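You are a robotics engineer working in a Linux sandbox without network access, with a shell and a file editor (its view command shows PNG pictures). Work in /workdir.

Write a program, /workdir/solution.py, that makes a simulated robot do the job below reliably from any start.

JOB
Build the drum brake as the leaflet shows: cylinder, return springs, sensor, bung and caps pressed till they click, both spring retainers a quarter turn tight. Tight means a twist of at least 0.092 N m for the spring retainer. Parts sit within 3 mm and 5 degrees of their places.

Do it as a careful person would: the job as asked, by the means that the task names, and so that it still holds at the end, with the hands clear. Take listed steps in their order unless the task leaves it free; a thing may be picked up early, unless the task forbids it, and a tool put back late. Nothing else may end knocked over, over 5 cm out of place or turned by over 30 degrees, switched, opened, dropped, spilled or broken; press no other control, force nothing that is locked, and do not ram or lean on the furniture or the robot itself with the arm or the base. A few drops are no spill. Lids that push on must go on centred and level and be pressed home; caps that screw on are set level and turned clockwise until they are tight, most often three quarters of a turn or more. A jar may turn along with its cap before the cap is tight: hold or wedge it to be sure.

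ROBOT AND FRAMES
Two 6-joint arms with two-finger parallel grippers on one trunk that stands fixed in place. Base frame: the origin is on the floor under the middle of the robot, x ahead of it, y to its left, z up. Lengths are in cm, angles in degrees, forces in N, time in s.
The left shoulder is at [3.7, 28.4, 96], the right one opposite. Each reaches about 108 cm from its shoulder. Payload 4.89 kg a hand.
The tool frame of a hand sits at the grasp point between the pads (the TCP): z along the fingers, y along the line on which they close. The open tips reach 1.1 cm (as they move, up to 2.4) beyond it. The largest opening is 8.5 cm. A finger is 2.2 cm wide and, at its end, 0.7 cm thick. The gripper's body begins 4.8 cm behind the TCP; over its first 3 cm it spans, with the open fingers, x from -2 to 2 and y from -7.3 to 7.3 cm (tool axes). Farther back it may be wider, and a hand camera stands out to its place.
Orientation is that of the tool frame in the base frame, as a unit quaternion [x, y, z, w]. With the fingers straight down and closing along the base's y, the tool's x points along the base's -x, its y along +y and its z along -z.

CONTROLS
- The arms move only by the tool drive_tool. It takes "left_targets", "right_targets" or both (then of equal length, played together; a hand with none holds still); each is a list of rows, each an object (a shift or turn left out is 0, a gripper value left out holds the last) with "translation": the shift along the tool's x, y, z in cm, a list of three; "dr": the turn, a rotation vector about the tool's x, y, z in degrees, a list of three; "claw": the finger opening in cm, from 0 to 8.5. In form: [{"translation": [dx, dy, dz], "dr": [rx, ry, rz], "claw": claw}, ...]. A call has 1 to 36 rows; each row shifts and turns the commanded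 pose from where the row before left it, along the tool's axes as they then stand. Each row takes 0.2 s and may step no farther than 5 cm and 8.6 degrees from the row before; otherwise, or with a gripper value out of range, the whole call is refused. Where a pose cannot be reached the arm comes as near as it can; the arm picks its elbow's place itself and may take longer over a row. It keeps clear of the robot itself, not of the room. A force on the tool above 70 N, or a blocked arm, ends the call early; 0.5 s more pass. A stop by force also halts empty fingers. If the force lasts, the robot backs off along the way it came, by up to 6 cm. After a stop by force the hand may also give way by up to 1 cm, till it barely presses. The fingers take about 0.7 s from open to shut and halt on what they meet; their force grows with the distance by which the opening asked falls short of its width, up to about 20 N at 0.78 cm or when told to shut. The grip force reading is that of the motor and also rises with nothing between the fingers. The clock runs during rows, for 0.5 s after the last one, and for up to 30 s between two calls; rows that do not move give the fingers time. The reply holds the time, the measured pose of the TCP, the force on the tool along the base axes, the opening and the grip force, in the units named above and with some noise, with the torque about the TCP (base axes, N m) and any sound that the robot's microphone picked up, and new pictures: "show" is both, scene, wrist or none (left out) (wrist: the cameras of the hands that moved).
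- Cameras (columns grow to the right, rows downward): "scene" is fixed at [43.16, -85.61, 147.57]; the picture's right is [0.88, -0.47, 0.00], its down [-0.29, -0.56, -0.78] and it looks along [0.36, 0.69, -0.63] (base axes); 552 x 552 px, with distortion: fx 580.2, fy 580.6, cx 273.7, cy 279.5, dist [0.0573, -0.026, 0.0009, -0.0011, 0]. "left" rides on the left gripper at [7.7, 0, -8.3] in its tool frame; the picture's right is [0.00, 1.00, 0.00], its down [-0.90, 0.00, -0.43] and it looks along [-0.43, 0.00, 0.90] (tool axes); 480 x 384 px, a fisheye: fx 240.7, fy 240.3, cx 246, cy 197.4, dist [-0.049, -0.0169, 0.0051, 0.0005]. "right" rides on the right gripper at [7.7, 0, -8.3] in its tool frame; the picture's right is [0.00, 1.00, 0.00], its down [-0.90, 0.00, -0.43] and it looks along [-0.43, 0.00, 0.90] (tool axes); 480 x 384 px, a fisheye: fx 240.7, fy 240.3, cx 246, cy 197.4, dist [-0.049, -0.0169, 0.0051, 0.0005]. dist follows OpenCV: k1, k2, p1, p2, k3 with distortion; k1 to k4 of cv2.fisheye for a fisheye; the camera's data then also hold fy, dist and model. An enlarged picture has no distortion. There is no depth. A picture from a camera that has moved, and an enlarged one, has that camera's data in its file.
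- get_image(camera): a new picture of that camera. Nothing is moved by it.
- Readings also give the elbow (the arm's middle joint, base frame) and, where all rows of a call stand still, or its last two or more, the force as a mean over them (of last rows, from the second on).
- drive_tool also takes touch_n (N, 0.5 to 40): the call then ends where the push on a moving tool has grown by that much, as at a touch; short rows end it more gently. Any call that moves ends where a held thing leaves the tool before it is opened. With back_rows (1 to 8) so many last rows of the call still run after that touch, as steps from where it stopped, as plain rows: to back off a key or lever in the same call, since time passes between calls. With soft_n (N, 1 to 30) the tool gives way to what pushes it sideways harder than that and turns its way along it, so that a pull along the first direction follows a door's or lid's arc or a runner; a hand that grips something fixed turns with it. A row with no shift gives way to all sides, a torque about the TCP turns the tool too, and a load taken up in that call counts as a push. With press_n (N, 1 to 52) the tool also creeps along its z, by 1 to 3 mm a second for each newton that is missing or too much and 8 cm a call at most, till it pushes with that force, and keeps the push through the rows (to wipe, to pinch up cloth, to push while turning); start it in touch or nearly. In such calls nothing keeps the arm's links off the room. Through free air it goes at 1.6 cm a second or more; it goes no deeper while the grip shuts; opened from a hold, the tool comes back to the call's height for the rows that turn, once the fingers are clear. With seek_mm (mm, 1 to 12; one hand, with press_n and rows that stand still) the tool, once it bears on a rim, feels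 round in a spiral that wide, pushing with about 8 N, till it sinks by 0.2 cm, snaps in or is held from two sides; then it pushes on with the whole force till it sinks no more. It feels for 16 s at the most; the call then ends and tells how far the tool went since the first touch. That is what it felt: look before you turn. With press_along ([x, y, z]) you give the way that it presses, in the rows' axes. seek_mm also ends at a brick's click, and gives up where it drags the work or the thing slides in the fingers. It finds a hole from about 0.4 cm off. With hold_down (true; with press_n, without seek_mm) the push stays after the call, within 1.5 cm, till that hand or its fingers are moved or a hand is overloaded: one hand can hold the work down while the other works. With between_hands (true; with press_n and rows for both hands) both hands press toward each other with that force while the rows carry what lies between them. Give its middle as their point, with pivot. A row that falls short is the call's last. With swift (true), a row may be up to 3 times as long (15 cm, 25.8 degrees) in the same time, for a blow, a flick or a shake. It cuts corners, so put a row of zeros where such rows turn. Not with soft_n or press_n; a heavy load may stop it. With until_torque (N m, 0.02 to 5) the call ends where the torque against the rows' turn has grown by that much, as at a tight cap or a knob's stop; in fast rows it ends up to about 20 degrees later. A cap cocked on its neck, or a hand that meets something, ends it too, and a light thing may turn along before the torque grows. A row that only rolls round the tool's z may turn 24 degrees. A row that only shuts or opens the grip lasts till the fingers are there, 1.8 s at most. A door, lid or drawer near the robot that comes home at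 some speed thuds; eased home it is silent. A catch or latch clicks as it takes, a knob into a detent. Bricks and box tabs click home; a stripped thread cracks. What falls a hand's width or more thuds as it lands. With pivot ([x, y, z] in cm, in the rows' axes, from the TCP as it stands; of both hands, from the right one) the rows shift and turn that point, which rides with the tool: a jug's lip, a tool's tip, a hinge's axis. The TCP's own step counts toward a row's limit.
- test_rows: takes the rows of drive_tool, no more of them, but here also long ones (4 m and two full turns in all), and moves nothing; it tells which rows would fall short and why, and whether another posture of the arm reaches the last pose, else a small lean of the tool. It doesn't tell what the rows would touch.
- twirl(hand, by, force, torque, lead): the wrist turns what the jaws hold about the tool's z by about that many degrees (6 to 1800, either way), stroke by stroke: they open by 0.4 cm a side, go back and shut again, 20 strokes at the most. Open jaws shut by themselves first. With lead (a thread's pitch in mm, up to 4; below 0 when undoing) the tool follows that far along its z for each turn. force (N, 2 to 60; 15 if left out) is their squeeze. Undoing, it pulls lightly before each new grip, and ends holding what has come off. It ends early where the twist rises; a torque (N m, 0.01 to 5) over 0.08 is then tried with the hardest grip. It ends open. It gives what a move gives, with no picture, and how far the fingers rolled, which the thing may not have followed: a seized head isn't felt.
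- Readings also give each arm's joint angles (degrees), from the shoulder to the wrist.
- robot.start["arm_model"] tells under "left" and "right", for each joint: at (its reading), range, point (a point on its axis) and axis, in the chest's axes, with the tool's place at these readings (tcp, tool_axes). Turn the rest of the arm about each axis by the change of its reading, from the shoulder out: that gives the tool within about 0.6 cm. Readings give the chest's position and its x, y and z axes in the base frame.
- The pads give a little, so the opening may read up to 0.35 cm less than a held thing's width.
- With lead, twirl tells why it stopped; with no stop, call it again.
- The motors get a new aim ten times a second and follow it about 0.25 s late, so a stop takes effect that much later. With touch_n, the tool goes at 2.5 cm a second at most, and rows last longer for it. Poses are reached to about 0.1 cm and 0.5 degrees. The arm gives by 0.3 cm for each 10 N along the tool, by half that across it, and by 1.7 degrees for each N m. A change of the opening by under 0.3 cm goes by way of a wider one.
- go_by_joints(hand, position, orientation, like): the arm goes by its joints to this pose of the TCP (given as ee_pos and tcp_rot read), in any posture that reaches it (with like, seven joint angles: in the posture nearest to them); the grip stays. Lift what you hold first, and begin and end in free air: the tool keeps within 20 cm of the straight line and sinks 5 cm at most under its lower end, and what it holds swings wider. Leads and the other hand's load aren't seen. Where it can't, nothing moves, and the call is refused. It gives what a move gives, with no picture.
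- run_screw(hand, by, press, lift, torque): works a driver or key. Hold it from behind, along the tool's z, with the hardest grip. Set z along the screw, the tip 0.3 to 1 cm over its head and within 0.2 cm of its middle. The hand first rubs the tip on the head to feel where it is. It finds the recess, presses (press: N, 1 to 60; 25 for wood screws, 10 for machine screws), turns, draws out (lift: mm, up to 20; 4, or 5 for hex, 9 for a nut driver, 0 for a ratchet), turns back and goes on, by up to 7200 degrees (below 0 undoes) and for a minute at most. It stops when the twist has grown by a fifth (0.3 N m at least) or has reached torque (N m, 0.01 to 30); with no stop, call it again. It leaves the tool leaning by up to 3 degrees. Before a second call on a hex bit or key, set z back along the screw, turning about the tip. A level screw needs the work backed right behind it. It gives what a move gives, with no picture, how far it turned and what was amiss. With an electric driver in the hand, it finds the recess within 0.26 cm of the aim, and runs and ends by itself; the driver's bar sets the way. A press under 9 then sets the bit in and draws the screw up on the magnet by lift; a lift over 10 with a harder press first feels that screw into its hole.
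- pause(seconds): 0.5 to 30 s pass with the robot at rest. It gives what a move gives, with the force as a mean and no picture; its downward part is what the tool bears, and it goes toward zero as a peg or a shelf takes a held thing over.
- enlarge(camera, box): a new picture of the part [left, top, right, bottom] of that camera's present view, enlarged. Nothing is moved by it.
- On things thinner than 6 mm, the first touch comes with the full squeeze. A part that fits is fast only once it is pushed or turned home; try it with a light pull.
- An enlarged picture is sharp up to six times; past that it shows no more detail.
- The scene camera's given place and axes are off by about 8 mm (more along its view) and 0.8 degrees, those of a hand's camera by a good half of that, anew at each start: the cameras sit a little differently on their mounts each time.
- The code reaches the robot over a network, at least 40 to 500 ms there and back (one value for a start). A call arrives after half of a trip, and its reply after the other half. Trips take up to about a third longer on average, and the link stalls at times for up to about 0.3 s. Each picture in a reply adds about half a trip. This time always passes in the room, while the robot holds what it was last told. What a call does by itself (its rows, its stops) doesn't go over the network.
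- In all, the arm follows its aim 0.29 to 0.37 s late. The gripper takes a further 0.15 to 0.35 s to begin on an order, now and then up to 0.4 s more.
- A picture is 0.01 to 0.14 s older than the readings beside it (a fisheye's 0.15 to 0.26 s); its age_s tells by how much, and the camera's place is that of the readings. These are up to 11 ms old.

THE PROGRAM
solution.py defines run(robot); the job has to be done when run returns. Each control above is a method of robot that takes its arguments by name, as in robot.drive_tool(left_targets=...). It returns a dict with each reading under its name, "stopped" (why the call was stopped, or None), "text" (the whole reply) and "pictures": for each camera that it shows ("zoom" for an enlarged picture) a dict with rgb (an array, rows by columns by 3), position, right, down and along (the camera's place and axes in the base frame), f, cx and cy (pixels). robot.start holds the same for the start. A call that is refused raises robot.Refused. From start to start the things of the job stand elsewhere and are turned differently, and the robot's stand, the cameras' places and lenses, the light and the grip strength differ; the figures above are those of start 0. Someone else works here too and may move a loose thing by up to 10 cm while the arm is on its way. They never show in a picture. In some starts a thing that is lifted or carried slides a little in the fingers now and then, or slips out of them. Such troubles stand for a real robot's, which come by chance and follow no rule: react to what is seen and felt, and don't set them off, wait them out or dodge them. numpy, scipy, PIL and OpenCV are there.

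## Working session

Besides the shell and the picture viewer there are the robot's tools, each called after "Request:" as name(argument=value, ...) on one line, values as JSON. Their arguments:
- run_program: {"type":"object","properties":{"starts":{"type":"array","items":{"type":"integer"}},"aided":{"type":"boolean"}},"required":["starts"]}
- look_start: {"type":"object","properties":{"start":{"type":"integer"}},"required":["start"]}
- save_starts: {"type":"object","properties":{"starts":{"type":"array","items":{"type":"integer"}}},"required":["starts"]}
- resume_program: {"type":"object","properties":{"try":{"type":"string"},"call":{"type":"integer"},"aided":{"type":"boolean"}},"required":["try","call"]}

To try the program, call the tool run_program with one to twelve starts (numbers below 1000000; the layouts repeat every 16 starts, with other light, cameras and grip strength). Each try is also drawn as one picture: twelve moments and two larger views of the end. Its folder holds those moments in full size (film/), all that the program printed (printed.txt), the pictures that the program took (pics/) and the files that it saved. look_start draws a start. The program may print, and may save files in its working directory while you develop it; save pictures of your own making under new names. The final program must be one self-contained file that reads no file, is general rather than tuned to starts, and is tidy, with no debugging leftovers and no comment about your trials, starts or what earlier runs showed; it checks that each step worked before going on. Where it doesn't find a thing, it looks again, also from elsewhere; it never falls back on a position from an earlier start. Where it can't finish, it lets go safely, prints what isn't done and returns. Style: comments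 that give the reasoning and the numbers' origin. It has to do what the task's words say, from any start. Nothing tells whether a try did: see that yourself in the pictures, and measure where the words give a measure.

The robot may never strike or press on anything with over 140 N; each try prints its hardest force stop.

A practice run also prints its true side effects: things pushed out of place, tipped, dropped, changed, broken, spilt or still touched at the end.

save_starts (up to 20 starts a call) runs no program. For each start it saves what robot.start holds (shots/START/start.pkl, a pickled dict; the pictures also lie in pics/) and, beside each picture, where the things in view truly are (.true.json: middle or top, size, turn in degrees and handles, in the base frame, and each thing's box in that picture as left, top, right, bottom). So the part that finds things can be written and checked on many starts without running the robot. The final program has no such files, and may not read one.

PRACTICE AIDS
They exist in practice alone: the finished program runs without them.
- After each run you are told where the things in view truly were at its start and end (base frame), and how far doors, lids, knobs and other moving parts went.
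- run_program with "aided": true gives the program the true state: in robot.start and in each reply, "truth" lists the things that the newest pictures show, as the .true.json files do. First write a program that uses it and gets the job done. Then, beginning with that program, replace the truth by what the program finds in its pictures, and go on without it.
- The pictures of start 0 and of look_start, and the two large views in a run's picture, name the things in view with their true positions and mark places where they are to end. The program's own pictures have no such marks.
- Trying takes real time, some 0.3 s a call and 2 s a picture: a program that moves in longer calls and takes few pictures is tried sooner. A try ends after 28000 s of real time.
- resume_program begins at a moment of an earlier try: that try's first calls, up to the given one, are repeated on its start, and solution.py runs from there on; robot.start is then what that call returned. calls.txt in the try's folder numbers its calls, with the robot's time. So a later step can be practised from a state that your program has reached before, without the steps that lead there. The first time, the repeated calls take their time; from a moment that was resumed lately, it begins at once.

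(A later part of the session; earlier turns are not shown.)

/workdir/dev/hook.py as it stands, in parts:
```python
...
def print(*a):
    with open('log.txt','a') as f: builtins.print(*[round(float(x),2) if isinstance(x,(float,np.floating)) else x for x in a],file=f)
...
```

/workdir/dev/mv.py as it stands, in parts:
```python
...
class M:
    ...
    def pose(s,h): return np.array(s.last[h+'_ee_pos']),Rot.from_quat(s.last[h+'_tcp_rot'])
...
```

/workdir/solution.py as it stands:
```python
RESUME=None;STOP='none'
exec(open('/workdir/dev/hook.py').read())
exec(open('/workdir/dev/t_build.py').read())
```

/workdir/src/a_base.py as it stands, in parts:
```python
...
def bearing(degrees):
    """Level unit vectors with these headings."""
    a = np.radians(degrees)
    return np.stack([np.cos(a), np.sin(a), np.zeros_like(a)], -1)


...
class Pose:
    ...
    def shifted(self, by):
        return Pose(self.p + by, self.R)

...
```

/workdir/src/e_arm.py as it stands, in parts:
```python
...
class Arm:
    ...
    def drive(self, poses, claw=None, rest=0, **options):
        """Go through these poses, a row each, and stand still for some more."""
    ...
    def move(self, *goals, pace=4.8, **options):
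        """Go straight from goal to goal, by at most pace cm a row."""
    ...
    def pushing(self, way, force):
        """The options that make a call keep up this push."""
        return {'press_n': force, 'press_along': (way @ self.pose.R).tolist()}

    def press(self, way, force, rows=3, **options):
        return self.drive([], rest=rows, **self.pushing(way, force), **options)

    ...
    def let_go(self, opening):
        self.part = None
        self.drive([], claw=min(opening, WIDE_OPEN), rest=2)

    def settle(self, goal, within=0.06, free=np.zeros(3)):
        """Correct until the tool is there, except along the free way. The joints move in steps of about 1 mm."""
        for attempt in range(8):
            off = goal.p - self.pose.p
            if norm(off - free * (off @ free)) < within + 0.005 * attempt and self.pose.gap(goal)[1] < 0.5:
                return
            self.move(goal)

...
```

```bash
cd /workdir; cat src/c_toparts.py; grep -n "def cap" -A14 src/c_shapes.py | head -40; grep -n "def pawl" -A22 src/c_shapes.py;  grep -n "def shoe" -A32 src/c_shapes.py
```

```text
# ---------------------------------------------------------------------------- the parts

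class Grip:
    """Two opposite faces of a part, width apart across the closing way, that the pads meet along the line from a to b."""

    def __init__(self, a, b, closing, width, cost=0.0):
        self.a, self.b, self.closing = np.array(a, float), np.array(b, float), unit(closing)
        self.width, self.cost = width, cost


class Kind:
    """A kind of part. It goes into a seat against its own z, and is guided over the last depth cm.

    ups are the directions, in its own frame, that can point up when it lies on a level.
    """

    def __init__(self, name, body, seats, depth, grips, ups, flip=None, tint=None, clicks=False):
        self.name, self.body, self.seats, self.depth, self.grips = name, body, seats, depth, grips
        self.rests, self.tint, self.clicks = [swing(up, Z) for up in ups], tint, clicks
        self.round = len(body.solids) == 1
        self.bar = body.high[0] > 5 * body.high[1]
        # the turns that leave the part looking the same
        spins = [Pose(R=turn(Z, a)) for a in range(0, 360, 15 if self.round else 360)]
        self.turns = spins + ([] if flip is None else [s @ Pose().turned(turn(flip, 180), body.centre) for s in spins])

    def balance(self):
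        middle = self.body.core.mean(0)
        return middle * Z if self.round else middle

    def lying(self, rest):
        """The pose of the part on the level z = 0, with its middle over the origin."""
        return Pose(-np.r_[(rest @ self.body.centre)[:2], (self.body.skin @ rest[2]).min()], rest)

    def oddness(self, pose):
        """What is taken off a score where the part would not lie the usual way up. Round bars lie anyhow."""
        tilt = angle(np.array([same.R for same in self.turns]) @ self.rests[0][2], pose.R[2]).min()
        return 0.0 if self.bar else np.interp(tilt, (8, 25), (0, 0.1))

    def like(self, pose, other):
        """Of the poses that look like this one, the nearest to the other."""
        best = min((pose @ t for t in self.turns), key=lambda same: same.gap(other)[1])
        return Pose(best.p, swing(other.z, best.z) @ other.R) if self.round else best

    def offset(self, pose, other):
        """How far a part's middle is from where the other pose has it, and by how much it is turned."""
        return norm(pose(self.body.centre) - other(self.body.centre)), self.like(pose, other).gap(other)[1]

    def alike(self, pose, other, length, degrees):
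        return norm(pose(self.body.centre) - other(self.body.centre)) < length and self.offset(pose, other)[1] < degrees


def turned_kind(name, profile, seats, depth, bands, ups, **more):
    """A round part. It is gripped across one of its bands or, where there is no room for that, from end to end."""
    body = Body([Turned(profile)])
    grips = [Grip((0, 0, low), (0, 0, high), Y, 2 * radius, *cost) for low, high, radius, *cost in bands]
    grips.append(Grip(body.centre - 0.2 * X, body.centre + 0.2 * X, Z, body.high[2] - body.low[2], cost=4))
    return Kind(name, body, seats, depth, grips, ups, **more)


def round_grips(first, last, radius, height=0.0):
    """Grips from all sides of a round bar along x."""
    return [Grip((first, 0, height), (last, 0, height), turn(X, roll) @ Y, 2 * radius) for roll in range(0, 180, 15)]


def flat_grips(a, b, width):
    """Grips on a strip of the pawl or the lever: by its edges, the same for one that lies on its back, by its faces."""
    a, b = np.array([(*a, 1.03), (*b, 1.03)])
    across = np.cross(Z, b - a)
    return [Grip(a, b, across, width), Grip(a - 0.24 * Z, b - 0.24 * Z, across, width, cost=4), Grip(a, b, Z, 0.32)]


def boss_grips(*places):
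    """Grips from all sides of the bosses of a pawl or a lever that lies on its back."""
    return [Grip((*at, 0.05), (*at, 0.85), way, 1.6, cost=1) for at in places for way in bearing(np.arange(0, 180, 45))]


def shoe_grips(side):
    """From the web's inner edge across to the lining; or, where that edge is covered, on the rim alone."""
    grips = []
    for degrees in range(-58, 47, 4):
        out = bearing(degrees) * (side, 1, 1)
        grips += [Grip(9.05 * out + 1.2 * Z, 9.05 * out + 2.4 * Z, out, 4.7),
                  Grip(11.05 * out + 2.3 * Z, 11.05 * out + 3.5 * Z, out, 0.7, cost=3)]
    return grips


def both_sides(place, height):
    return [Pose((*mirrored(place, side), height)) for side in (-1, 1)]


def rolls(*degrees):
    return [turn(X, roll) @ Z for roll in degrees]


def shoe_kind(name, side, tint):
    return Kind(name, shoe_body(side), [Pose(PADS * Z)], 3.3, shoe_grips(side), [Z, -Z], tint=tint)


def spring_kind(tint, coil, hole):
    return Kind(f'{tint} return spring', spring_body(coil, hole[0]), [Pose((0, hole[1], WEB + 0.55))], 0.82,
                round_grips(-coil, coil, 0.52), rolls(80, 40, 130, 180), flip=Z, tint=tint, clicks=True)


CYLINDER = Kind('wheel cylinder', cylinder_body(), [Pose((*SLOT, -0.7))], 0.7,
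                round_grips(-2.6, 2.6, 1.35, 2.9) + [Grip((0, -1.2, 2.9), (0, 1.2, 2.9), X, 5.2, cost=1)],
                [Z, (0, 0.99, 0.16), X], flip=Z, clicks=True)
PISTON = turned_kind('piston', PISTON_PROFILE, [Pose((2.5 * s, SLOT[1], 2.18), turn(Y, 90 * s)) for s in (-1, 1)], 2.0,
                     [(0.11, 1.15, 1.3)], [(0.98, 0, 0.18), Z, -Z], tint='black')
BUNG = turned_kind('bung', BUNG_PROFILE, [Pose((*BUNG_HOLE, -0.69))], 0.69, [(1.1, 2.2, 0.65), (0.1, 0.69, 0.65, 2)],
                   [Z, (0.96, 0, -0.27), (0.85, 0, 0.52), -Z], clicks=True)
SENSOR = turned_kind('sensor', SENSOR_PROFILE, [Pose((*BOSS, 1.15 - 1.42))], 1.42, [(1.45, 3.05, 0.79)],
                     [Z, X, -Z], tint='orange', clicks=True)
SHOES = shoe_kind('blue shoe', 1, 'blue'), shoe_kind('silver shoe', -1, None)
STRUT = Kind('strut', strut_body(), [Pose((0, STRUT_PIN[1], WEB + 0.15))], 1.58, round_grips(-3.3, 5.4, 0.49),
             [up - 0.05 * X for up in rolls(0, 45, -45, 90)], flip=X, tint='yellow')
RED_SPRING, GREEN_SPRING = spring_kind('red', 4.8, RED_HOLE), spring_kind('green', 3.47, GREEN_HOLE)
HOLD_DOWN = turned_kind('hold-down spring', HOLD_DOWN_PROFILE, both_sides(HOLD_PIN, WEB), 2.93, [(0, 2.2, 0.72)],
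                        [Z, X], flip=X, tint='yellow')
RETAINER = turned_kind('spring retainer', RETAINER_PROFILE, both_sides(HOLD_PIN, WEB + 2.25), 0.68, [(0, 0.9, 0.97)],
                       [Z, X, -Z])
PAWL = Kind('pawl', pawl_body(), [Pose(WEB * Z)], 1.91,
            flat_grips((-7.2, 3.0), (-8.4, 4.8), 1.55) + flat_grips((-5.32, 1.46), (-3.55, 1.5), 0.83) + boss_grips((-8.4, 4.8)),
            [(-0.09, 0.16, 0.98), (-0.62, -0.79, 0), (0.82, 0.57, 0), -Z], tint='yellow')
LEVER = Kind('lever', lever_body(), [Pose(WEB * Z)], 1.91,
             flat_grips(CABLE_POST, (6.83, 1.1), 1.42) + flat_grips((6.83, 1.1), PIVOT_PIN, 1.42) + boss_grips(CABLE_POST, PIVOT_PIN),
             [Z, (0.86, -0.44, -0.26), (-0.87, 0.44, 0.22), -Z])
CAP = turned_kind('pivot cap', CAP_PROFILE, both_sides(PIVOT_PIN, WEB + 1.28), 0.64, [(0, 0.91, 0.745)],
                  [Z, X, -Z], clicks=True)

# In the leaflet's order.
KINDS = [CYLINDER, PISTON, BUNG, SENSOR, *SHOES, STRUT, RED_SPRING, GREEN_SPRING, HOLD_DOWN, RETAINER, PAWL, LEVER, CAP]
97:def pawl_body():
98-    pivot, second = mirrored(PIVOT_PIN, -1), mirrored(STRUT_PIN, -1)
99-    return Body([Slab(strip([second, pivot], 0.75), 0.88, 1.16, [(*second, 0.32), (*pivot, 0.345)]),
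100-                 Slab(strip([(-6.62, 2.56), (-5.32, 1.46), (-3.55, 1.5)], 0.415), 0.88, 1.16),
101-                 ring(*pivot, 0, 0.88, 0.345, 0.8)])
102-
103-
104-PISTON_PROFILE = [(0, -1.9), (0.81, -1.9), (0.95, -1.76), (0.95, -1.5), (0.96, -1.5), (0.96, -1.2), (0.95, -1.2),
105-                  (0.95, 0.11), (1.3, 0.11), (1.3, 0.52), (1.2, 0.62), (1.3, 0.72), (1.3, 1.15), (1.095, 1.31),
106-                  (0.655, 1.31), (0.655, 1.75), (0.5, 1.9), (0, 1.9)]
107-BUNG_PROFILE = [(0, 0), (0.53, 0), (0.65, 0.12), (0.65, 0.69), (1, 0.69), (1, 0.94), (0.78, 1.1), (0.65, 1.1),
108-                (0.65, 2.2), (0.55, 2.3), (0, 2.3)]
109-SENSOR_PROFILE = [(0, 0), (0.335, 0), (0.445, 0.11), (0.445, 1.42), (0.79, 1.42), (0.79, 3.05), (0.67, 3.17),
110-                  (0.59, 3.17), (0.59, 4), (0.41, 4), (0.41, 3.17), (0, 3.17)]
111-HOLD_DOWN_PROFILE = [(0.26, 0), (0.73, 0), (0.73, 0.15), (0.69, 0.15), (0.69, 2.05), (0.73, 2.05), (0.73, 2.2),
112-                     (0.26, 2.2)]
113-RETAINER_PROFILE = [(0.25, 0), (0.976, 0), (0.976, 0.9), (0.79, 0.9), (0.69, 0.53), (0.25, 0.53)]
114-CAP_PROFILE = [(0.3, 0), (0.745, 0), (0.745, 0.91), (0.635, 1), (0, 1), (0, 0.7), (0.3, 0.7)]
115-
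116-PLATE, TRAYS = plate_body(), trays_body()
117-STRUT_ROD, STAR_WHEEL = Body([rod((-5.4, 0, 0), (5.4, 0, 0), 0.49)]), Body([rod((-3.8, 0, 0), (-3.4, 0, 0), 0.97)])
118-BRAKE_TOP = Body([rod(5.4 * Z, 5.45 * Z, PLATE_RADIUS)])
119-# The leaflet's stand, from the middle of its lower edge: a tent 42 cm wide whose face leans back by
57:def shoe_body(side):
58-    def ends(radius):  # the web is cut off straight, at the anchor and at the piston
59-        return -np.degrees(np.arccos(1.25 / radius)), np.degrees(np.arccos(4.5 / radius))
60-
61-    web = np.vstack([arc((0, 0), 10.75, *ends(10.75)), arc((0, 0), 6.8, *ends(6.8)[::-1])])
62-    holes = [(*mirrored(at, side), r) for at, r in ((HOLD_PIN, 0.26), (RED_HOLE, 0.3), (GREEN_HOLE, 0.3))]
63-    top = WEB - PADS
64-    return Body([Slab(sided(web, side), top - 0.34, top, holes),
65-                 Slab(sided(band(10.75, 10.98, -78, 62.8), side), 0, 3.56),
66-                 Slab(sided(band(10.98, 11.4, -66, 52), side), 0.04, 3.53),
67-                 peg(*mirrored(STRUT_PIN, side), top, 2.82 if side > 0 else 3.55, 0.23),
68-                 peg(*mirrored(PIVOT_PIN, side), top, 3.88, 0.28)], step=0.15)
69-
70-
71-def cylinder_body():
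72-    barrel = [(0.97, -2.5), (1.05, -2.6), (1.35, -2.6), (1.35, 2.6), (1.05, 2.6), (0.97, 2.5)]
73-    return Body([Turned(barrel, (0, 0, 2.9), X), rod((-0.6, 0, 2.9), (0.6, 0, 2.9), 1.35),
74-                 Box((-1.7, 1.7), (-1, 1), (0.68, 1.8)), Box((-1.2, 1.2), (-0.58, 0.58), (0, 0.75))])
75-
76-
77-def spring_body(coil, hook):
78-    solids = [rod((-coil, 0, 0), (coil, 0, 0), 0.51)]
79-    for s in (1, -1):
80-        solids += [rod((s * (coil + 0.45), 0, 0), (s * (hook - 0.1), 0, 0), 0.1),
81-                   rod((s * hook, 0, -0.1), (s * hook, 0, -1.37), 0.1)]
82-    return Body(solids)
83-
84-
85-def strut_body():
86-    eye = [(5.4, 0.69), (5.4, -0.69), *arc((STRUT_PIN[0], 0), 0.69, -90, 90)]
87-    return Body([*STRUT_ROD.solids, *STAR_WHEEL.solids,
88-                 *[Slab(sided(eye, s), -0.15, 0.15, [(s * STRUT_PIN[0], 0, 0.34)]) for s in (1, -1)]])
89-
```

```bash
cd /workdir; cat build; ls dev; cat dev/t_build.py; cat dev/hook.py 2>/dev/null; cat dev/t_x.py
```

```text
#!/bin/bash
# ./build -> final solution.py ; ./build dev -> logging wrapper
cd /workdir
if [ "$1" = dev ]; then
printf "RESUME=${2:-None};STOP='${3:-none}'\nexec(open('/workdir/dev/hook.py').read())\nexec(open('/workdir/dev/t_build.py').read())\n" > solution.py
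else
python - <<'P'
import glob,re
s=''.join(open(f).read() for f in sorted(glob.glob('src/*.py')))
s=''.join(l for l in s.splitlines(True) if not l.rstrip().endswith('# DEBUG'))
s=re.sub(r'\n\n\n+( +\S)',r'\n\n\1',s);s=re.sub(r'\n{4,}','\n\n\n',s)
open('solution.py','w').write(s);compile(s,'s','exec');print(len(s.splitlines()),'lines; longest',max(map(len,s.splitlines())))
P
fi
__pycache__
ba0.py
cal.pkl
cal0.py
cal2.pkl
cam.py
close.pkl
det16.pkl
det17.pkl
det19.pkl
det21.pkl
det23.pkl
det28.pkl
det29.pkl
det30.pkl
dv.py
e_close.py
e_leads.py
fit1.py
fit2.py
fit3.py
fit4.py
hook.py
mc.py
mc0.txt
mc1.txt
med.npy
mv.py
sheet.py
src_024
start0.pkl
start33.pkl
start34.pkl
start35.pkl
start36.pkl
start37.pkl
start38.pkl
start39.pkl
start40.pkl
start41.pkl
start42.pkl
start43.pkl
start44.pkl
start45.pkl
start46.pkl
start47.pkl
start48.pkl
start49.pkl
start50.pkl
start51.pkl
start52.pkl
start53.pkl
start54.pkl
start56.pkl
t_build.py
t_cal.py
t_capture.py
t_close.py
t_det.py
t_leaf.py
t_plan.py
t_show.py
t_x.py
tmp_arm.py
v_close.py
wheel.py
log=print
_run=run
class Stop(BaseException): pass
def run(robot):
  global ROBOT
  try:
    ROBOT=robot=Counted(robot)
    if RESUME: robot.n=RESUME[1]
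    _run(robot)
  except Stop: pass
  except Exception: print(traceback.format_exc())
  import resource;print('== END',robot.n,robot.last['time_s'],'cpu',time.process_time(),'MB',resource.getrusage(0).ru_maxrss//1000)
if RESUME:
    def finit(F,A):
        st=pickle.load(open(f'/workdir/runs/{RESUME[0]}/state{RESUME[1]}.pkl','rb'))
        F.arms=A;F.eyes=e=Eyes.__new__(Eyes);e.arms=A
        for a,m,c in zip(A,st['mounts'],st['casts']): a.mount=Pose(*m);a.cast=c
        F.bench=e.bench=Bench(Pose(*st['brake']),Pose(*st['leaflet']));e.bench.parts=[unplain(t) for t in st['parts']];e.bench.update();e.swept=[],[]
    Fitter.__init__=finit;Eyes.take_stock=lambda s:None
_fit=Fitter.fit
def fit(F,kind,seat):
    if any(p.seated and p.kind is kind and norm(p.middle-seat(kind.body.centre))<1 for p in F.bench.parts): return
    TAG[0]=kind.name.replace(' ','')[:7]
    pickle.dump(state(F.eyes),open(f'state{ROBOT.n}.pkl','wb'));print('==',kind.name,ROBOT.n,ROBOT.last.get('time_s'),'pic',_N[0])
    if kind.name==STOP: raise Stop
    _fit(F,kind,seat)
Fitter.fit=fit
_att=Fitter.attempt
def att(F,plan):
    try: return _att(F,plan)
    except Trouble as t: print('!! TROUBLE',ROBOT.n,ROBOT.last['time_s'],'pic',_N[0],[f.name for f in traceback.extract_tb(t.__traceback__)[2:]],[a.pose.p for a in F.arms],'truly',truly(plan.kind));raise
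Fitter.attempt=att
_follow=Eyes.follow
def follow(self,lead):
    p=_follow(self,lead);print('  follow',_N[0]-2,lead.kind.name[:8],lead.score,'->',p.kind.name[:8],p.score,p.middle,p.pose.z[2]);return p
Eyes.follow=follow
_sw=Eyes.sweep
def sw(self,*a): print('  sweep',_N[0]);return _sw(self,*a)
Eyes.sweep=sw
_init=Arm.__init__
def init(self,robot,name):
    if RESUME:
        last=robot.start;robot.start=pickle.load(open(f'/workdir/dev/start{START}.pkl','rb'));_init(self,robot,name);robot.start=last
        if 'time_s' not in robot.last: robot.pause(seconds=.5)
        self.read(robot.last)
    else:
        pickle.dump(dict(robot.start),open(f'/workdir/dev/start{START}.pkl','wb'));_init(self,robot,name)
Arm.__init__=init

def truly(kind):
    if not ROBOT.start.get('truth'): return ''
    t=ROBOT.get_image(camera='scene').get('truth');t=t['things'] if isinstance(t,dict) else t
    return [x['centre'] for x in t if TN.get(x['name'],x['name'])==kind.name]
_r0=_run
def _run(robot):
    _r0(robot)
    if robot.start.get('truth'):
        t=robot.get_image(camera='scene').get('truth');t=t['things'] if isinstance(t,dict) else t
        print('   tilts',[(x['name'][-8:],x['tilt']) for x in t if x['tilt'] not in(0,90)])
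import glob,os,pickle,time,builtins,sys,traceback,json
for _f in sorted(glob.glob('/workdir/src/*.py')): exec(compile(open(_f).read(),_f,'exec'))
cv2.setNumThreads(1)
np.set_printoptions(precision=2,suppress=True,linewidth=190,legacy='1.25')
def print(*a):
    with open('log.txt','a') as f: builtins.print(*[round(float(x),2) if isinstance(x,(float,np.floating)) else x for x in a],file=f)
import re as _re
START=int(_re.search(r'start(\d+)',os.getcwd())[1])
LIMIT=globals().get('LIMIT',3200);TAG=['v'];_N=[0];_look=Arm.look
def _l(self,points):
    v=_look(self,points);v.name=f'{_N[0]:03d}_{TAG[0]}_{sys._getframe(1).f_code.co_name}_{self.name}';_N[0]+=1
    pickle.dump(dict(rgb=v.rgb,f=v.f[0],cx=v.c[0],cy=v.c[1],cast=v.cast,eye=(v.eye.p,v.eye.R),tool=(self.pose.p,self.pose.R),hands=[(float(a.opening),a.pose.p,a.pose.R) for a in (self,self.other)]),open(v.name+'.pkl','wb'))
    return v
Arm.look=_l
class Counted:
    def __init__(s,r): s.r=r;s.n=0;s.start=r.start;s.Refused=r.Refused;s.last=r.start
    def __getattr__(s,k):
        def f(**a):
            out=getattr(s.r,k)(**a);s.n+=1
            if 'time_s' in out: s.last=out
            if out.get('truth'): s.truth=out['truth']
            h=out.get('heard','');st=out.get('stopped')
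            if h or st and 'as was asked' not in st: print('  ##',s.n,out.get('time_s'),h,str(st)[:110],out.get('left_gripper_width'),out.get('right_gripper_width'))
            if out.get('time_s',0)>LIMIT: raise Stop
            return out
        return f
def P2(p): return (p.p,p.R)
def plain(p): return (KINDS.index(p.kind),p.pose.p,p.pose.R,p.score,p.seated)
def unplain(t):
    p=Part(KINDS[t[0]],Pose(t[1],t[2]),t[3]);p.seated=t[4];return p
def state(eyes): return dict(mounts=[P2(a.mount) for a in eyes.arms],casts=[a.cast for a in eyes.arms],brake=P2(eyes.bench.brake),leaflet=P2(eyes.bench.leaflet),parts=[plain(p) for p in eyes.bench.parts])
TN={'brake piston':'piston','silver brake shoe':'silver shoe','blue brake shoe':'blue shoe','adjuster strut':'strut','yellow hold-down spring':'hold-down spring','handbrake lever':'lever','adjuster pawl':'pawl','white pivot cap':'pivot cap'}
def truth(s): return json.load(open(glob.glob(f'/workdir/shots/{s%16}/pics/*scene*.true.json')[0]))['things']
def insert(arm,goal,way):
    robot=ROBOT
    def tr():
        t=robot.get_image(camera='scene').get('truth');t=t['things'] if isinstance(t,dict) else t
        return [(x['tilt'],x['yaw'],x['centre']) for x in t if 'pawl' in x['name'] or 'cap' in x['name'] and x['centre'][2]>80]
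    def note(w): print('   ',w,arm.clicked,arm.pose.p-g.p,arm.force,tr())
    arm.clicked=False;g=goal.shifted((0,.04,0))
    def rel(v,pace=.05,**k): arm.move(arm.pose.shifted(v),pace=pace,rest=3,**k)
    for mode in ('creep','in-y','in-x','out-y','wiggle','creep','in-y','out-x'):
        print(mode)
        arm.move(g.shifted(Z));arm.settle(g.shifted(Z),free=Z)
        r=arm.move(g.shifted(.2*Z),pace=.1,touch_n=3,rest=2);note('entered')
        if arm.pose.p[2]-g.p[2]>.28: arm.press(-Z,3,seek_mm=2);note('seek')
        if mode=='creep':
            for f in (1,1,1.5,2,2,2.5,3,3.5,4,5):
                arm.press(-Z,f,rows=15);note(f)
                if arm.clicked: break
        elif mode=='wiggle':
            for k in range(4):
                p=arm.pose;arm.drive([p.shifted(.12*bearing(a)) for a in range(0,720,60)]+[p],press_n=1.5,press_along=(-Z@p.R).tolist(),rest=3);note('w')
                if arm.clicked: break
        else:
            v=.25*{'in-y':-Y,'in-x':-X,'out-y':Y,'out-x':X}[mode]
            rel(v);note('aside')
            for f in (2,5):
                arm.press(-Z,f,rows=8);note(f)
            rel(-v,press_n=5,press_along=(-Z@arm.pose.R).tolist());note('back')
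        if not arm.clicked: arm.press(-Z,8,rows=5);note('8')
        arm.press(-Z,1,rows=3)
        arm.move(arm.pose.shifted(1.2*Z),pace=.3)
        arm.clicked=False
    raise Stop
```

```bash
cd /workdir; cat > dev/t_x.py <<'E'
LIMIT=9000
def flatten_pawl(arm,goal):
    robot=ROBOT
    def tr():
        t=robot.get_image(camera='scene').get('truth');t=t['things'] if isinstance(t,dict) else t
        return [(x['tilt'],x['centre']) for x in t if 'pawl' in x['name'] or 'cap' in x['name'] and x['centre'][2]>80]
    def note(w,t=False): print('   ',w,arm.clicked,arm.pose.p-goal.p,arm.force,tr() if t else '')
    def circle(c,r,f):
        arm.drive([c.shifted(r*w+(arm.pose.p-c.p)*Z) for w in bearing(np.arange(-90,310,30))],rest=1,**arm.pushing(-Z,f))
    for mode in ('plain','cur','low2','low1','plain','low2','low1','cur','low2','low1'):
        print(mode)
        arm.move(goal.shifted(Z));arm.settle(goal.shifted(Z),free=Z);arm.clicked=False;note('above',1)
        arm.move(goal, pace=0.1, touch_n=2)
        for radius in (0.08, 0.16):
            if arm.pose.p[2] > goal.p[2] + 0.23: circle(arm.pose,radius,1.5)
        note('enter');centred=arm.pose
        if mode=='plain':
            for f in (1,2,3,4,6,8):
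                arm.press(-Z,f,rows=5);note(f)
                if arm.clicked: break
        else:
            arm.press(-Y,4);note('aside')
            arm.press(PLUMB,7,rows=6);note('flat',1)
            f={'cur':6,'low2':2,'low1':1}[mode]
            if f<6: arm.press(PLUMB,f,rows=6);note('eased',1)
            for k in range(4):
                if arm.clicked: break
                arm.move(arm.pose.shifted(.08*Y),pace=.04,rest=3,**arm.pushing(-Z,f));note('back')
            for r in (.1,.2):
                if arm.clicked: break
                circle(centred,r,f);note('circle')
        note('end',1)
        if arm.clicked:
            for k in range(20):
                F=arm.force;arm.move(arm.pose.shifted(.06*Z),rest=4)
                if not arm.clicked: print('    POP after',F,k);break
        arm.move(arm.pose.shifted(.6*Z),pace=.3)
    raise Stop
E
./build dev "('031_start48',663)"; echo "exec(open('/workdir/dev/t_x.py').read())" >> solution.py
```

```text
(no output)
```

Request:
resume_program(try="031_start48", call=663, aided=true)

```text
start 48: the program ran to its end; ended at 2331 s after 258 calls; force stops 0; side effects: db clip1 is still touched; picture: runs/032_start48/film.png
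truly, at the start (base frame, cm): brake piston middle [77.3, 47.5, 75.2], turned 116.0 degrees; brake piston middle [61.2, 45.0, 75.2], turned -76.0 degrees; silver brake shoe middle [83.1, 12.5, 75.9], turned -99.0 degrees; blue brake shoe middle [73.5, -14.8, 75.9], turned -130.0 degrees; adjuster strut middle [79.5, 36.5, 76.7], turned -90.0 degrees; yellow hold-down spring middle [85.7, -58.2, 75.1], turned 80.0 degrees; yellow hold-down spring middle [93.4, -19.8, 75.1], turned -131.0 degrees; handbrake lever middle [103.8, -40.3, 74.6], turned 40.0 degrees; adjuster pawl middle [89.6, -36.8, 75.3], turned 86.0 degrees; wheel cylinder middle [101.3, 30.0, 76.1], turned -99.0 degrees; red return spring middle [83.6, 36.2, 75.5], turned -96.0 degrees; green return spring middle [95.4, 43.6, 75.2], turned -157.0 degrees; spring retainer middle [73.6, -50.9, 74.4], turned 51.0 degrees; spring retainer middle [77.7, -28.1, 74.4], turned 73.0 degrees; white pivot cap middle [87.8, -51.7, 74.5], turned -141.0 degrees; white pivot cap middle [92.4, -50.2, 74.5], turned 119.0 degrees
truly, at the end (base frame, cm): brake piston middle [89.3, 1.5, 79.1], turned 90.0 degrees; brake piston middle [89.3, -3.6, 79.1], turned -91.0 degrees; silver brake shoe middle [80.0, 5.3, 79.2], turned -90.0 degrees; blue brake shoe middle [80.1, -7.3, 79.2], turned -90.0 degrees; adjuster strut middle [83.5, -1.1, 79.4], turned -90.0 degrees; yellow hold-down spring middle [79.7, -10.2, 80.4], turned 141.0 degrees; yellow hold-down spring middle [79.7, 8.1, 80.4], turned -56.0 degrees; handbrake lever middle [80.6, -6.9, 79.9], turned -90.0 degrees; adjuster pawl middle [83.8, 5.1, 79.8], turned -89.0 degrees; wheel cylinder middle [89.3, -1.0, 78.4], turned -90.0 degrees; red return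 spring middle [86.1, -1.0, 79.5], turned -90.0 degrees; green return spring middle [73.9, -1.0, 79.5], turned -90.0 degrees; spring retainer middle [79.7, -10.2, 82.0], turned -3.0 degrees; spring retainer middle [79.7, 8.2, 82.0], turned -99.0 degrees; white pivot cap middle [87.8, -51.7, 74.5], turned -141.0 degrees; white pivot cap middle [85.1, 7.1, 82.0], turned -155.0 degrees
```

```bash
cd /workdir; cut -c1-150 runs/032_start48/log.txt
```

```text
== pivot cap 663 1860.3 pic 0
  pre right [ 0.26 -0.01 -0.97] 3.51 0.0 0.01 1.0 0.01 0.0
!! TROUBLE 665 1866.2 pic 1 ['pick'] [array([ 57.95,  56.  , 104.04]), array([ 91.89, -50.26,  80.76])] truly [[87.8, -51.7, 74.5], [87.2, -55.8, 74.5
pivot cap: it is not where it was seen
  follow 1 pivot ca 0.89 -> pivot ca 0.07 [ 92.55 -50.28  74.59] 1.0
  follow 5 pivot ca 0.74 -> pivot ca 0.88 [ 87.23 -55.8   74.54] 1.0
  pre right [ 0.15 -0.2  -0.97] 3.42 0.0 0.84 1.0 0.04 0.01
  insp 0.71 0.69 0.93 [-0.04 -0.04  0.04] [-0.11 -0.56 -0.1 ] w 1.46
  step seat
  slid 0.0 0.73 0.77
plain
    above False [-0.02 -0.06  0.95] [-0.5  0.8  0.1] [(5, [83.7, 5.2, 79.8]), (1, [85.3, 7.3, 82.1])]
    enter False [ 0.03 -0.01  0.13] [-1.   0.7  0.2] 
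    1 False [ 0.04 -0.02  0.08] [-1.5  0.2  0.8] 
    2 False [ 0.03 -0.02  0.09] [ 0.1 -0.4  1. ] 
  ## 705 1961.2 snap None 8.49 1.46
    3 True [0.02 0.05 0.02] [-0.2  1.7  2.8] 
    end True [0.02 0.05 0.02] [-0.2  1.7  2.8] [(4, [83.8, 5.2, 79.8]), (1, [85.3, 7.4, 81.1])]
  ## 713 1975.4 pop None 8.49 1.46
    POP after [-1.7 -1.  -5.2] 6
cur
    above False [ 0.05 -0.03  1.04] [ 0.1 -0.4  0. ] [(5, [83.9, 5.2, 79.8]), (0, [85.3, 7.4, 82.1])]
    enter False [ 0.02 -0.03  0.09] [-0.1 -0.1  0.2] 
    aside False [-0.01 -0.15  0.07] [0.7 2.7 2.6] 
    flat False [-0.04 -0.18 -0.06] [1.  2.  7.3] [(1, [83.7, 5.1, 79.9]), (1, [85.2, 7.3, 81.0])]
  ## 722 1991.4 snap None 8.49 1.46
    back True [-0.01 -0.09 -0.07] [1.9 3.6 6.4] 
    end True [-0.01 -0.09 -0.07] [1.9 3.6 6.4] [(1, [83.7, 5.1, 79.9]), (1, [85.2, 7.3, 81.0])]
  ## 737 2019.5 pop None 8.49 1.46
    POP after [ 2.9  4.4 -5.6] 13
low2
    above False [-0.03  0.03  0.99] [ 0.7  0.3 -0.2] [(5, [83.7, 5.1, 79.8]), (0, [85.2, 7.4, 82.0])]
    enter False [ 0.07 -0.03  0.17] [-0.4  1.7  0.5] 
    aside False [ 0.06 -0.18  0.16] [-0.8  2.5  0.6] 
    flat False [ 0.04 -0.16 -0.04] [-0.6  2.1  6.6] [(1, [83.8, 5.1, 79.9]), (1, [85.3, 7.3, 81.0])]
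    eased False [ 0.03 -0.17 -0.04] [1.3 2.7 2.1] [(1, [83.8, 5.1, 79.9]), (1, [85.3, 7.3, 81.0])]
  ## 751 2041.5 snap None 8.49 1.46
    back True [ 0.06 -0.09 -0.03] [1.6 3.9 3.3] 
    end True [ 0.06 -0.09 -0.03] [1.6 3.9 3.3] [(1, [83.8, 5.1, 79.9]), (1, [85.3, 7.4, 81.0])]
  ## 764 2065.7 pop None 8.49 1.46
    POP after [ 2.6  7.2 -5.6] 11
low1
    above False [-0.01  0.03  1.02] [-0.4 -0.2 -0.3] [(5, [83.8, 5.1, 79.8]), (1, [85.2, 7.4, 82.0])]
    enter False [ 0.03 -0.03  0.1 ] [-1.1  1.2  1.8] 
    aside False [ 0.04 -0.09  0.1 ] [-0.7  3.2  2.1] 
  ## 772 2080.0 snap None 8.49 1.46
    flat True [ 0.02 -0.04  0.06] [0.7 2.9 7. ] [(4, [83.7, 5.1, 79.8]), (1, [85.3, 7.4, 81.1])]
    eased True [ 0.04 -0.04  0.06] [-1.6  3.9  1.9] [(4, [83.7, 5.1, 79.8]), (1, [85.3, 7.4, 81.1])]
    end True [ 0.04 -0.04  0.06] [-1.6  3.9  1.9] [(4, [83.7, 5.1, 79.8]), (1, [85.3, 7.4, 81.1])]
  ## 786 2103.2 pop None 8.49 1.46
    POP after [ 1.4  5.4 -6.1] 9
plain
    above False [ 0.01 -0.06  0.96] [ 0.7  0.1 -0.1] [(5, [83.8, 5.1, 79.8]), (1, [85.3, 7.3, 82.0])]
    enter False [0.01 0.   0.14] [-0.8 -0.4  0.6] 
    1 False [ 0.01 -0.01  0.11] [0.5 0.3 1.8] 
    2 False [ 0.01 -0.01  0.09] [-0.2  0.   2.5] 
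    3 False [ 0.01 -0.01  0.09] [1.4 0.8 2.3] 
  ## 795 2118.2 snap None 8.49 1.46
    4 True [0.   0.01 0.04] [ 0.  -0.7  4.9] 
    end True [0.   0.01 0.04] [ 0.  -0.7  4.9] [(5, [83.7, 5.1, 79.8]), (0, [85.3, 7.4, 81.1])]
  ## 805 2136.4 pop None 8.49 1.46
    POP after [ 1.8  2.1 -5.8] 8
low2
    above False [ 0.01 -0.03  1.06] [ 0.2  0.3 -0.2] [(5, [83.8, 5.2, 79.8]), (1, [85.3, 7.4, 82.1])]
    enter False [ 0.   -0.02  0.12] [-0.6  0.4  1.2] 
    aside False [ 0.02 -0.14  0.1 ] [0.9 3.1 2.2] 
    flat False [-0.01 -0.14 -0.03] [0.1 2.6 6.6] [(1, [83.8, 5.1, 79.9]), (1, [85.3, 7.3, 81.0])]
    eased False [ 0.01 -0.15 -0.03] [-0.1  4.3  1.9] [(1, [83.8, 5.1, 79.9]), (1, [85.3, 7.3, 81.0])]
  ## 815 2151.3 snap None 8.49 1.46
    back True [ 0.01 -0.08 -0.02] [0.7 3.6 0.5] 
    end True [ 0.01 -0.08 -0.02] [0.7 3.6 0.5] [(1, [83.8, 5.1, 79.9]), (1, [85.3, 7.4, 81.0])]
  ## 826 2171.3 pop None 8.49 1.46
    POP after [ 0.9  4.2 -5.6] 9
low1
    above False [-0.04 -0.06  0.98] [ 0.4 -0.3 -0.3] [(5, [83.8, 5.1, 79.8]), (0, [85.2, 7.3, 82.0])]
    enter False [ 0.01 -0.01  0.12] [-0.2 -0.3  2. ] 
    aside False [ 0.   -0.2   0.12] [0.8 3.2 1.2] 
    flat False [ 0.01 -0.19 -0.04] [0.5 2.2 5.8] [(1, [83.7, 5.1, 79.9]), (1, [85.3, 7.3, 81.0])]
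    eased False [ 0.03 -0.19 -0.03] [0.5 3.6 0.6] [(1, [83.7, 5.1, 79.9]), (1, [85.3, 7.2, 81.0])]
  ## 841 2192.1 snap None 8.49 1.46
    back True [-0.02 -0.09 -0.02] [ 1.2  3.9 -0.7] 
    end True [-0.02 -0.09 -0.02] [ 1.2  3.9 -0.7] [(1, [83.8, 5.1, 79.9]), (1, [85.3, 7.3, 81.0])]
  ## 852 2212.1 pop None 8.49 1.46
    POP after [ 0.4  4.2 -5.9] 9
cur
    above False [0.02 0.   1.02] [ 0.4  0.7 -0.2] [(5, [83.8, 5.1, 79.8]), (1, [85.3, 7.4, 82.0])]
    enter False [ 0.09 -0.05  0.12] [-1.8  1.8  2.3] 
    aside False [ 0.11 -0.1   0.14] [-1.   3.6  1.1] 
  ## 860 2226.8 snap None 8.49 1.46
    flat True [ 0.08 -0.05  0.07] [-0.1  3.9  4.9] [(4, [83.8, 5.1, 79.8]), (1, [85.3, 7.4, 81.1])]
    end True [ 0.08 -0.05  0.07] [-0.1  3.9  4.9] [(4, [83.8, 5.1, 79.8]), (1, [85.3, 7.4, 81.1])]
  ## 878 2259.1 pop None 8.49 1.46
    POP after [ 0.7  4.9 -6.5] 15
low2
    above False [0.   0.05 0.97] [0.  1.2 0.2] [(5, [83.8, 5.1, 79.8]), (1, [85.3, 7.5, 82.0])]
    enter False [0.   0.03 0.14] [-1.3  0.8 -0.2] 
    aside False [ 0.01 -0.12  0.13] [-0.9  3.4  0. ] 
    flat False [ 0.   -0.17 -0.02] [0.6 2.5 6.6] [(1, [83.7, 5.1, 79.9]), (1, [85.3, 7.3, 81.0])]
    eased False [ 0.01 -0.15 -0.02] [0.1 1.5 3.2] [(1, [83.7, 5.1, 79.9]), (1, [85.3, 7.3, 81.0])]
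  ## 890 2278.7 snap None 8.49 1.46
    back True [ 0.01 -0.08 -0.01] [0.8 2.8 2.8] 
    end True [ 0.01 -0.08 -0.01] [0.8 2.8 2.8] [(1, [83.8, 5.1, 79.9]), (1, [85.3, 7.4, 81.0])]
  ## 901 2298.9 pop None 8.49 1.46
    POP after [ 0.8  4.2 -5.3] 9
low1
    above False [0.04 0.02 1.02] [ 0.  -0.2 -0.9] [(5, [83.8, 5.1, 79.8]), (1, [85.3, 7.5, 82.0])]
    enter False [-0.03 -0.01  0.22] [1.2 0.4 0.4] 
    aside False [-0.03 -0.17  0.31] [ 1.5  2.8 -0.2] 
  ## 907 2308.6 snap None 8.49 1.46
    flat True [-0.04 -0.11 -0.01] [1.3 3.8 6.3] [(1, [83.8, 5.1, 79.9]), (1, [85.2, 7.3, 81.0])]
    eased True [-0.03 -0.1  -0.01] [4.  4.5 0.5] [(1, [83.8, 5.1, 79.9]), (1, [85.2, 7.3, 81.0])]
    end True [-0.03 -0.1  -0.01] [4.  4.5 0.5] [(1, [83.8, 5.1, 79.9]), (1, [85.2, 7.3, 81.0])]
  ## 920 2329.8 pop None 8.49 1.46
    POP after [ 3.7  6.2 -5.5] 8
== END 921 2331.2 cpu 7.88 MB 217
```

```bash
cd /workdir; for s in 48 49 50 51 52 53 54 56; do awk '/^== pawl/{f=1} /^== lever/{f=0} f' runs/031_start$s/log.txt | grep check; done; cat > dev/t_x.py <<'E'
LIMIT=9000
def flatten_pawl(arm,goal):
    robot=ROBOT
    def tr():
        t=robot.get_image(camera='scene').get('truth');t=t['things'] if isinstance(t,dict) else t
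        return [(x['tilt'],x['centre']) for x in t if 'pawl' in x['name'] or 'cap' in x['name'] and x['centre'][2]>80]
    def note(w,t=False): print('   ',w,arm.clicked,arm.pose.p-goal.p,arm.force,tr() if t else '')
    def circle(c,r,f):
        arm.drive([c.shifted(r*w+(arm.pose.p-c.p)*Z) for w in bearing(np.arange(-90,310,30))],rest=1,**arm.pushing(-Z,f))
    part=arm.part;hold=arm.hold
    for mode in ('cur','low','cur','low','hard','low','hard','low','low'):
        print(mode)
        arm.move(goal.shifted(Z));arm.settle(goal.shifted(Z),free=Z);arm.clicked=False
        arm.move(goal.shifted(.15*Z), pace=0.1, touch_n=2)
        for radius in (0.08, 0.16):
            if arm.pose.p[2] > goal.p[2] + 0.27: circle(arm.pose,radius,1.5)
        note('enter');centred=arm.pose
        arm.press(-Y,5);note('aside')
        arm.press(PLUMB,7,rows=6);note('flat')
        f={'cur':6,'low':2.5,'hard':10}[mode]
        if f!=6: arm.press(PLUMB,f,rows=6);note('eased')
        for k in range(6):
            if arm.clicked: break
            arm.move(arm.pose.shifted(.08*Y),pace=.04,rest=3,**arm.pushing(-Z,f));note('back')
        note('end',1);here=arm.pose
        arm.let_go(3.5);arm.move(arm.pose.shifted(4*Z),pace=.8);note('released',1)
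        arm.drive([],claw=0,rest=2)
        arm.move(arm.pose.shifted(-4*Z),pace=.2,touch_n=4)
        arm.press(PLUMB,8,rows=5);note('top8');arm.press(PLUMB,16,rows=5);note('top16');arm.move(arm.pose.shifted(3*Z),pace=1);note('off',1)
        arm.drive([],claw=3.5,rest=2)
        arm.move(goal.shifted(.6*Z),pace=.6);arm.move(goal,pace=.3);arm.settle(goal)
        arm.drive([],claw=0,rest=2);arm.part=part
        arm.move(arm.pose.shifted(1.2*Z),pace=.2)
    raise Stop
E
```

```text
  check 0.69 [-0.02 -0.06 -0.11] [ 3.43  3.28 -0.27]
  check 0.6 [-0.06 -0.08 -0.08] [ 3.7   3.11 -0.12]
  check 0.7 [ 0.1   0.01 -0.07] [ 4.48  2.08 -0.15]
  check 0.64 [-0.01 -0.01 -0.1 ] [ 3.75  2.29 -0.04]
  check 0.65 [ 0.04  0.01 -0.07] [ 4.1   2.57 -0.63]
  check 0.66 [-0.01 -0.03 -0.09] [ 4.01  3.39 -0.04]
  check 0.7 [ 0.01 -0.06 -0.07] [ 3.87  2.43 -0.53]
  check 0.67 [-0.02 -0.15 -0.07] [ 3.89  2.78 -1.4 ]
```

Request:
resume_program(try="031_start48", call=663, aided=true)

```text
start 48: the program ran to its end; ended at 2358 s after 253 calls; force stops 0; side effects: db clip1 is still touched; picture: runs/033_start48/film.png
truly, at the start (base frame, cm): brake piston middle [77.3, 47.5, 75.2], turned 116.0 degrees; brake piston middle [61.2, 45.0, 75.2], turned -76.0 degrees; silver brake shoe middle [83.1, 12.5, 75.9], turned -99.0 degrees; blue brake shoe middle [73.5, -14.8, 75.9], turned -130.0 degrees; adjuster strut middle [79.5, 36.5, 76.7], turned -90.0 degrees; yellow hold-down spring middle [85.7, -58.2, 75.1], turned 80.0 degrees; yellow hold-down spring middle [93.4, -19.8, 75.1], turned -131.0 degrees; handbrake lever middle [103.8, -40.3, 74.6], turned 40.0 degrees; adjuster pawl middle [89.6, -36.8, 75.3], turned 86.0 degrees; wheel cylinder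 middle [101.3, 30.0, 76.1], turned -99.0 degrees; red return spring middle [83.6, 36.2, 75.5], turned -96.0 degrees; green return spring middle [95.4, 43.6, 75.2], turned -157.0 degrees; spring retainer middle [73.6, -50.9, 74.4], turned 51.0 degrees; spring retainer middle [77.7, -28.1, 74.4], turned 73.0 degrees; white pivot cap middle [87.8, -51.7, 74.5], turned -141.0 degrees; white pivot cap middle [92.4, -50.2, 74.5], turned 119.0 degrees
truly, at the end (base frame, cm): brake piston middle [89.3, 1.5, 79.1], turned 90.0 degrees; brake piston middle [89.3, -3.6, 79.1], turned -91.0 degrees; silver brake shoe middle [80.0, 5.3, 79.2], turned -90.0 degrees; blue brake shoe middle [80.1, -7.3, 79.2], turned -90.0 degrees; adjuster strut middle [83.5, -1.0, 79.4], turned -89.0 degrees; yellow hold-down spring middle [79.7, -10.2, 80.4], turned 141.0 degrees; yellow hold-down spring middle [79.7, 8.1, 80.4], turned -51.0 degrees; handbrake lever middle [80.6, -6.9, 79.9], turned -90.0 degrees; adjuster pawl middle [83.8, 5.1, 79.8], turned -88.0 degrees; wheel cylinder middle [89.3, -1.0, 78.4], turned -90.0 degrees; red return spring middle [86.1, -1.0, 79.5], turned -90.0 degrees; green return spring middle [73.9, -1.0, 79.5], turned -90.0 degrees; spring retainer middle [79.7, -10.2, 82.0], turned -3.0 degrees; spring retainer middle [79.7, 8.2, 82.0], turned -99.0 degrees; white pivot cap middle [87.8, -51.7, 74.5], turned -141.0 degrees; white pivot cap middle [85.2, 7.4, 82.2], turned -150.0 degrees
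```

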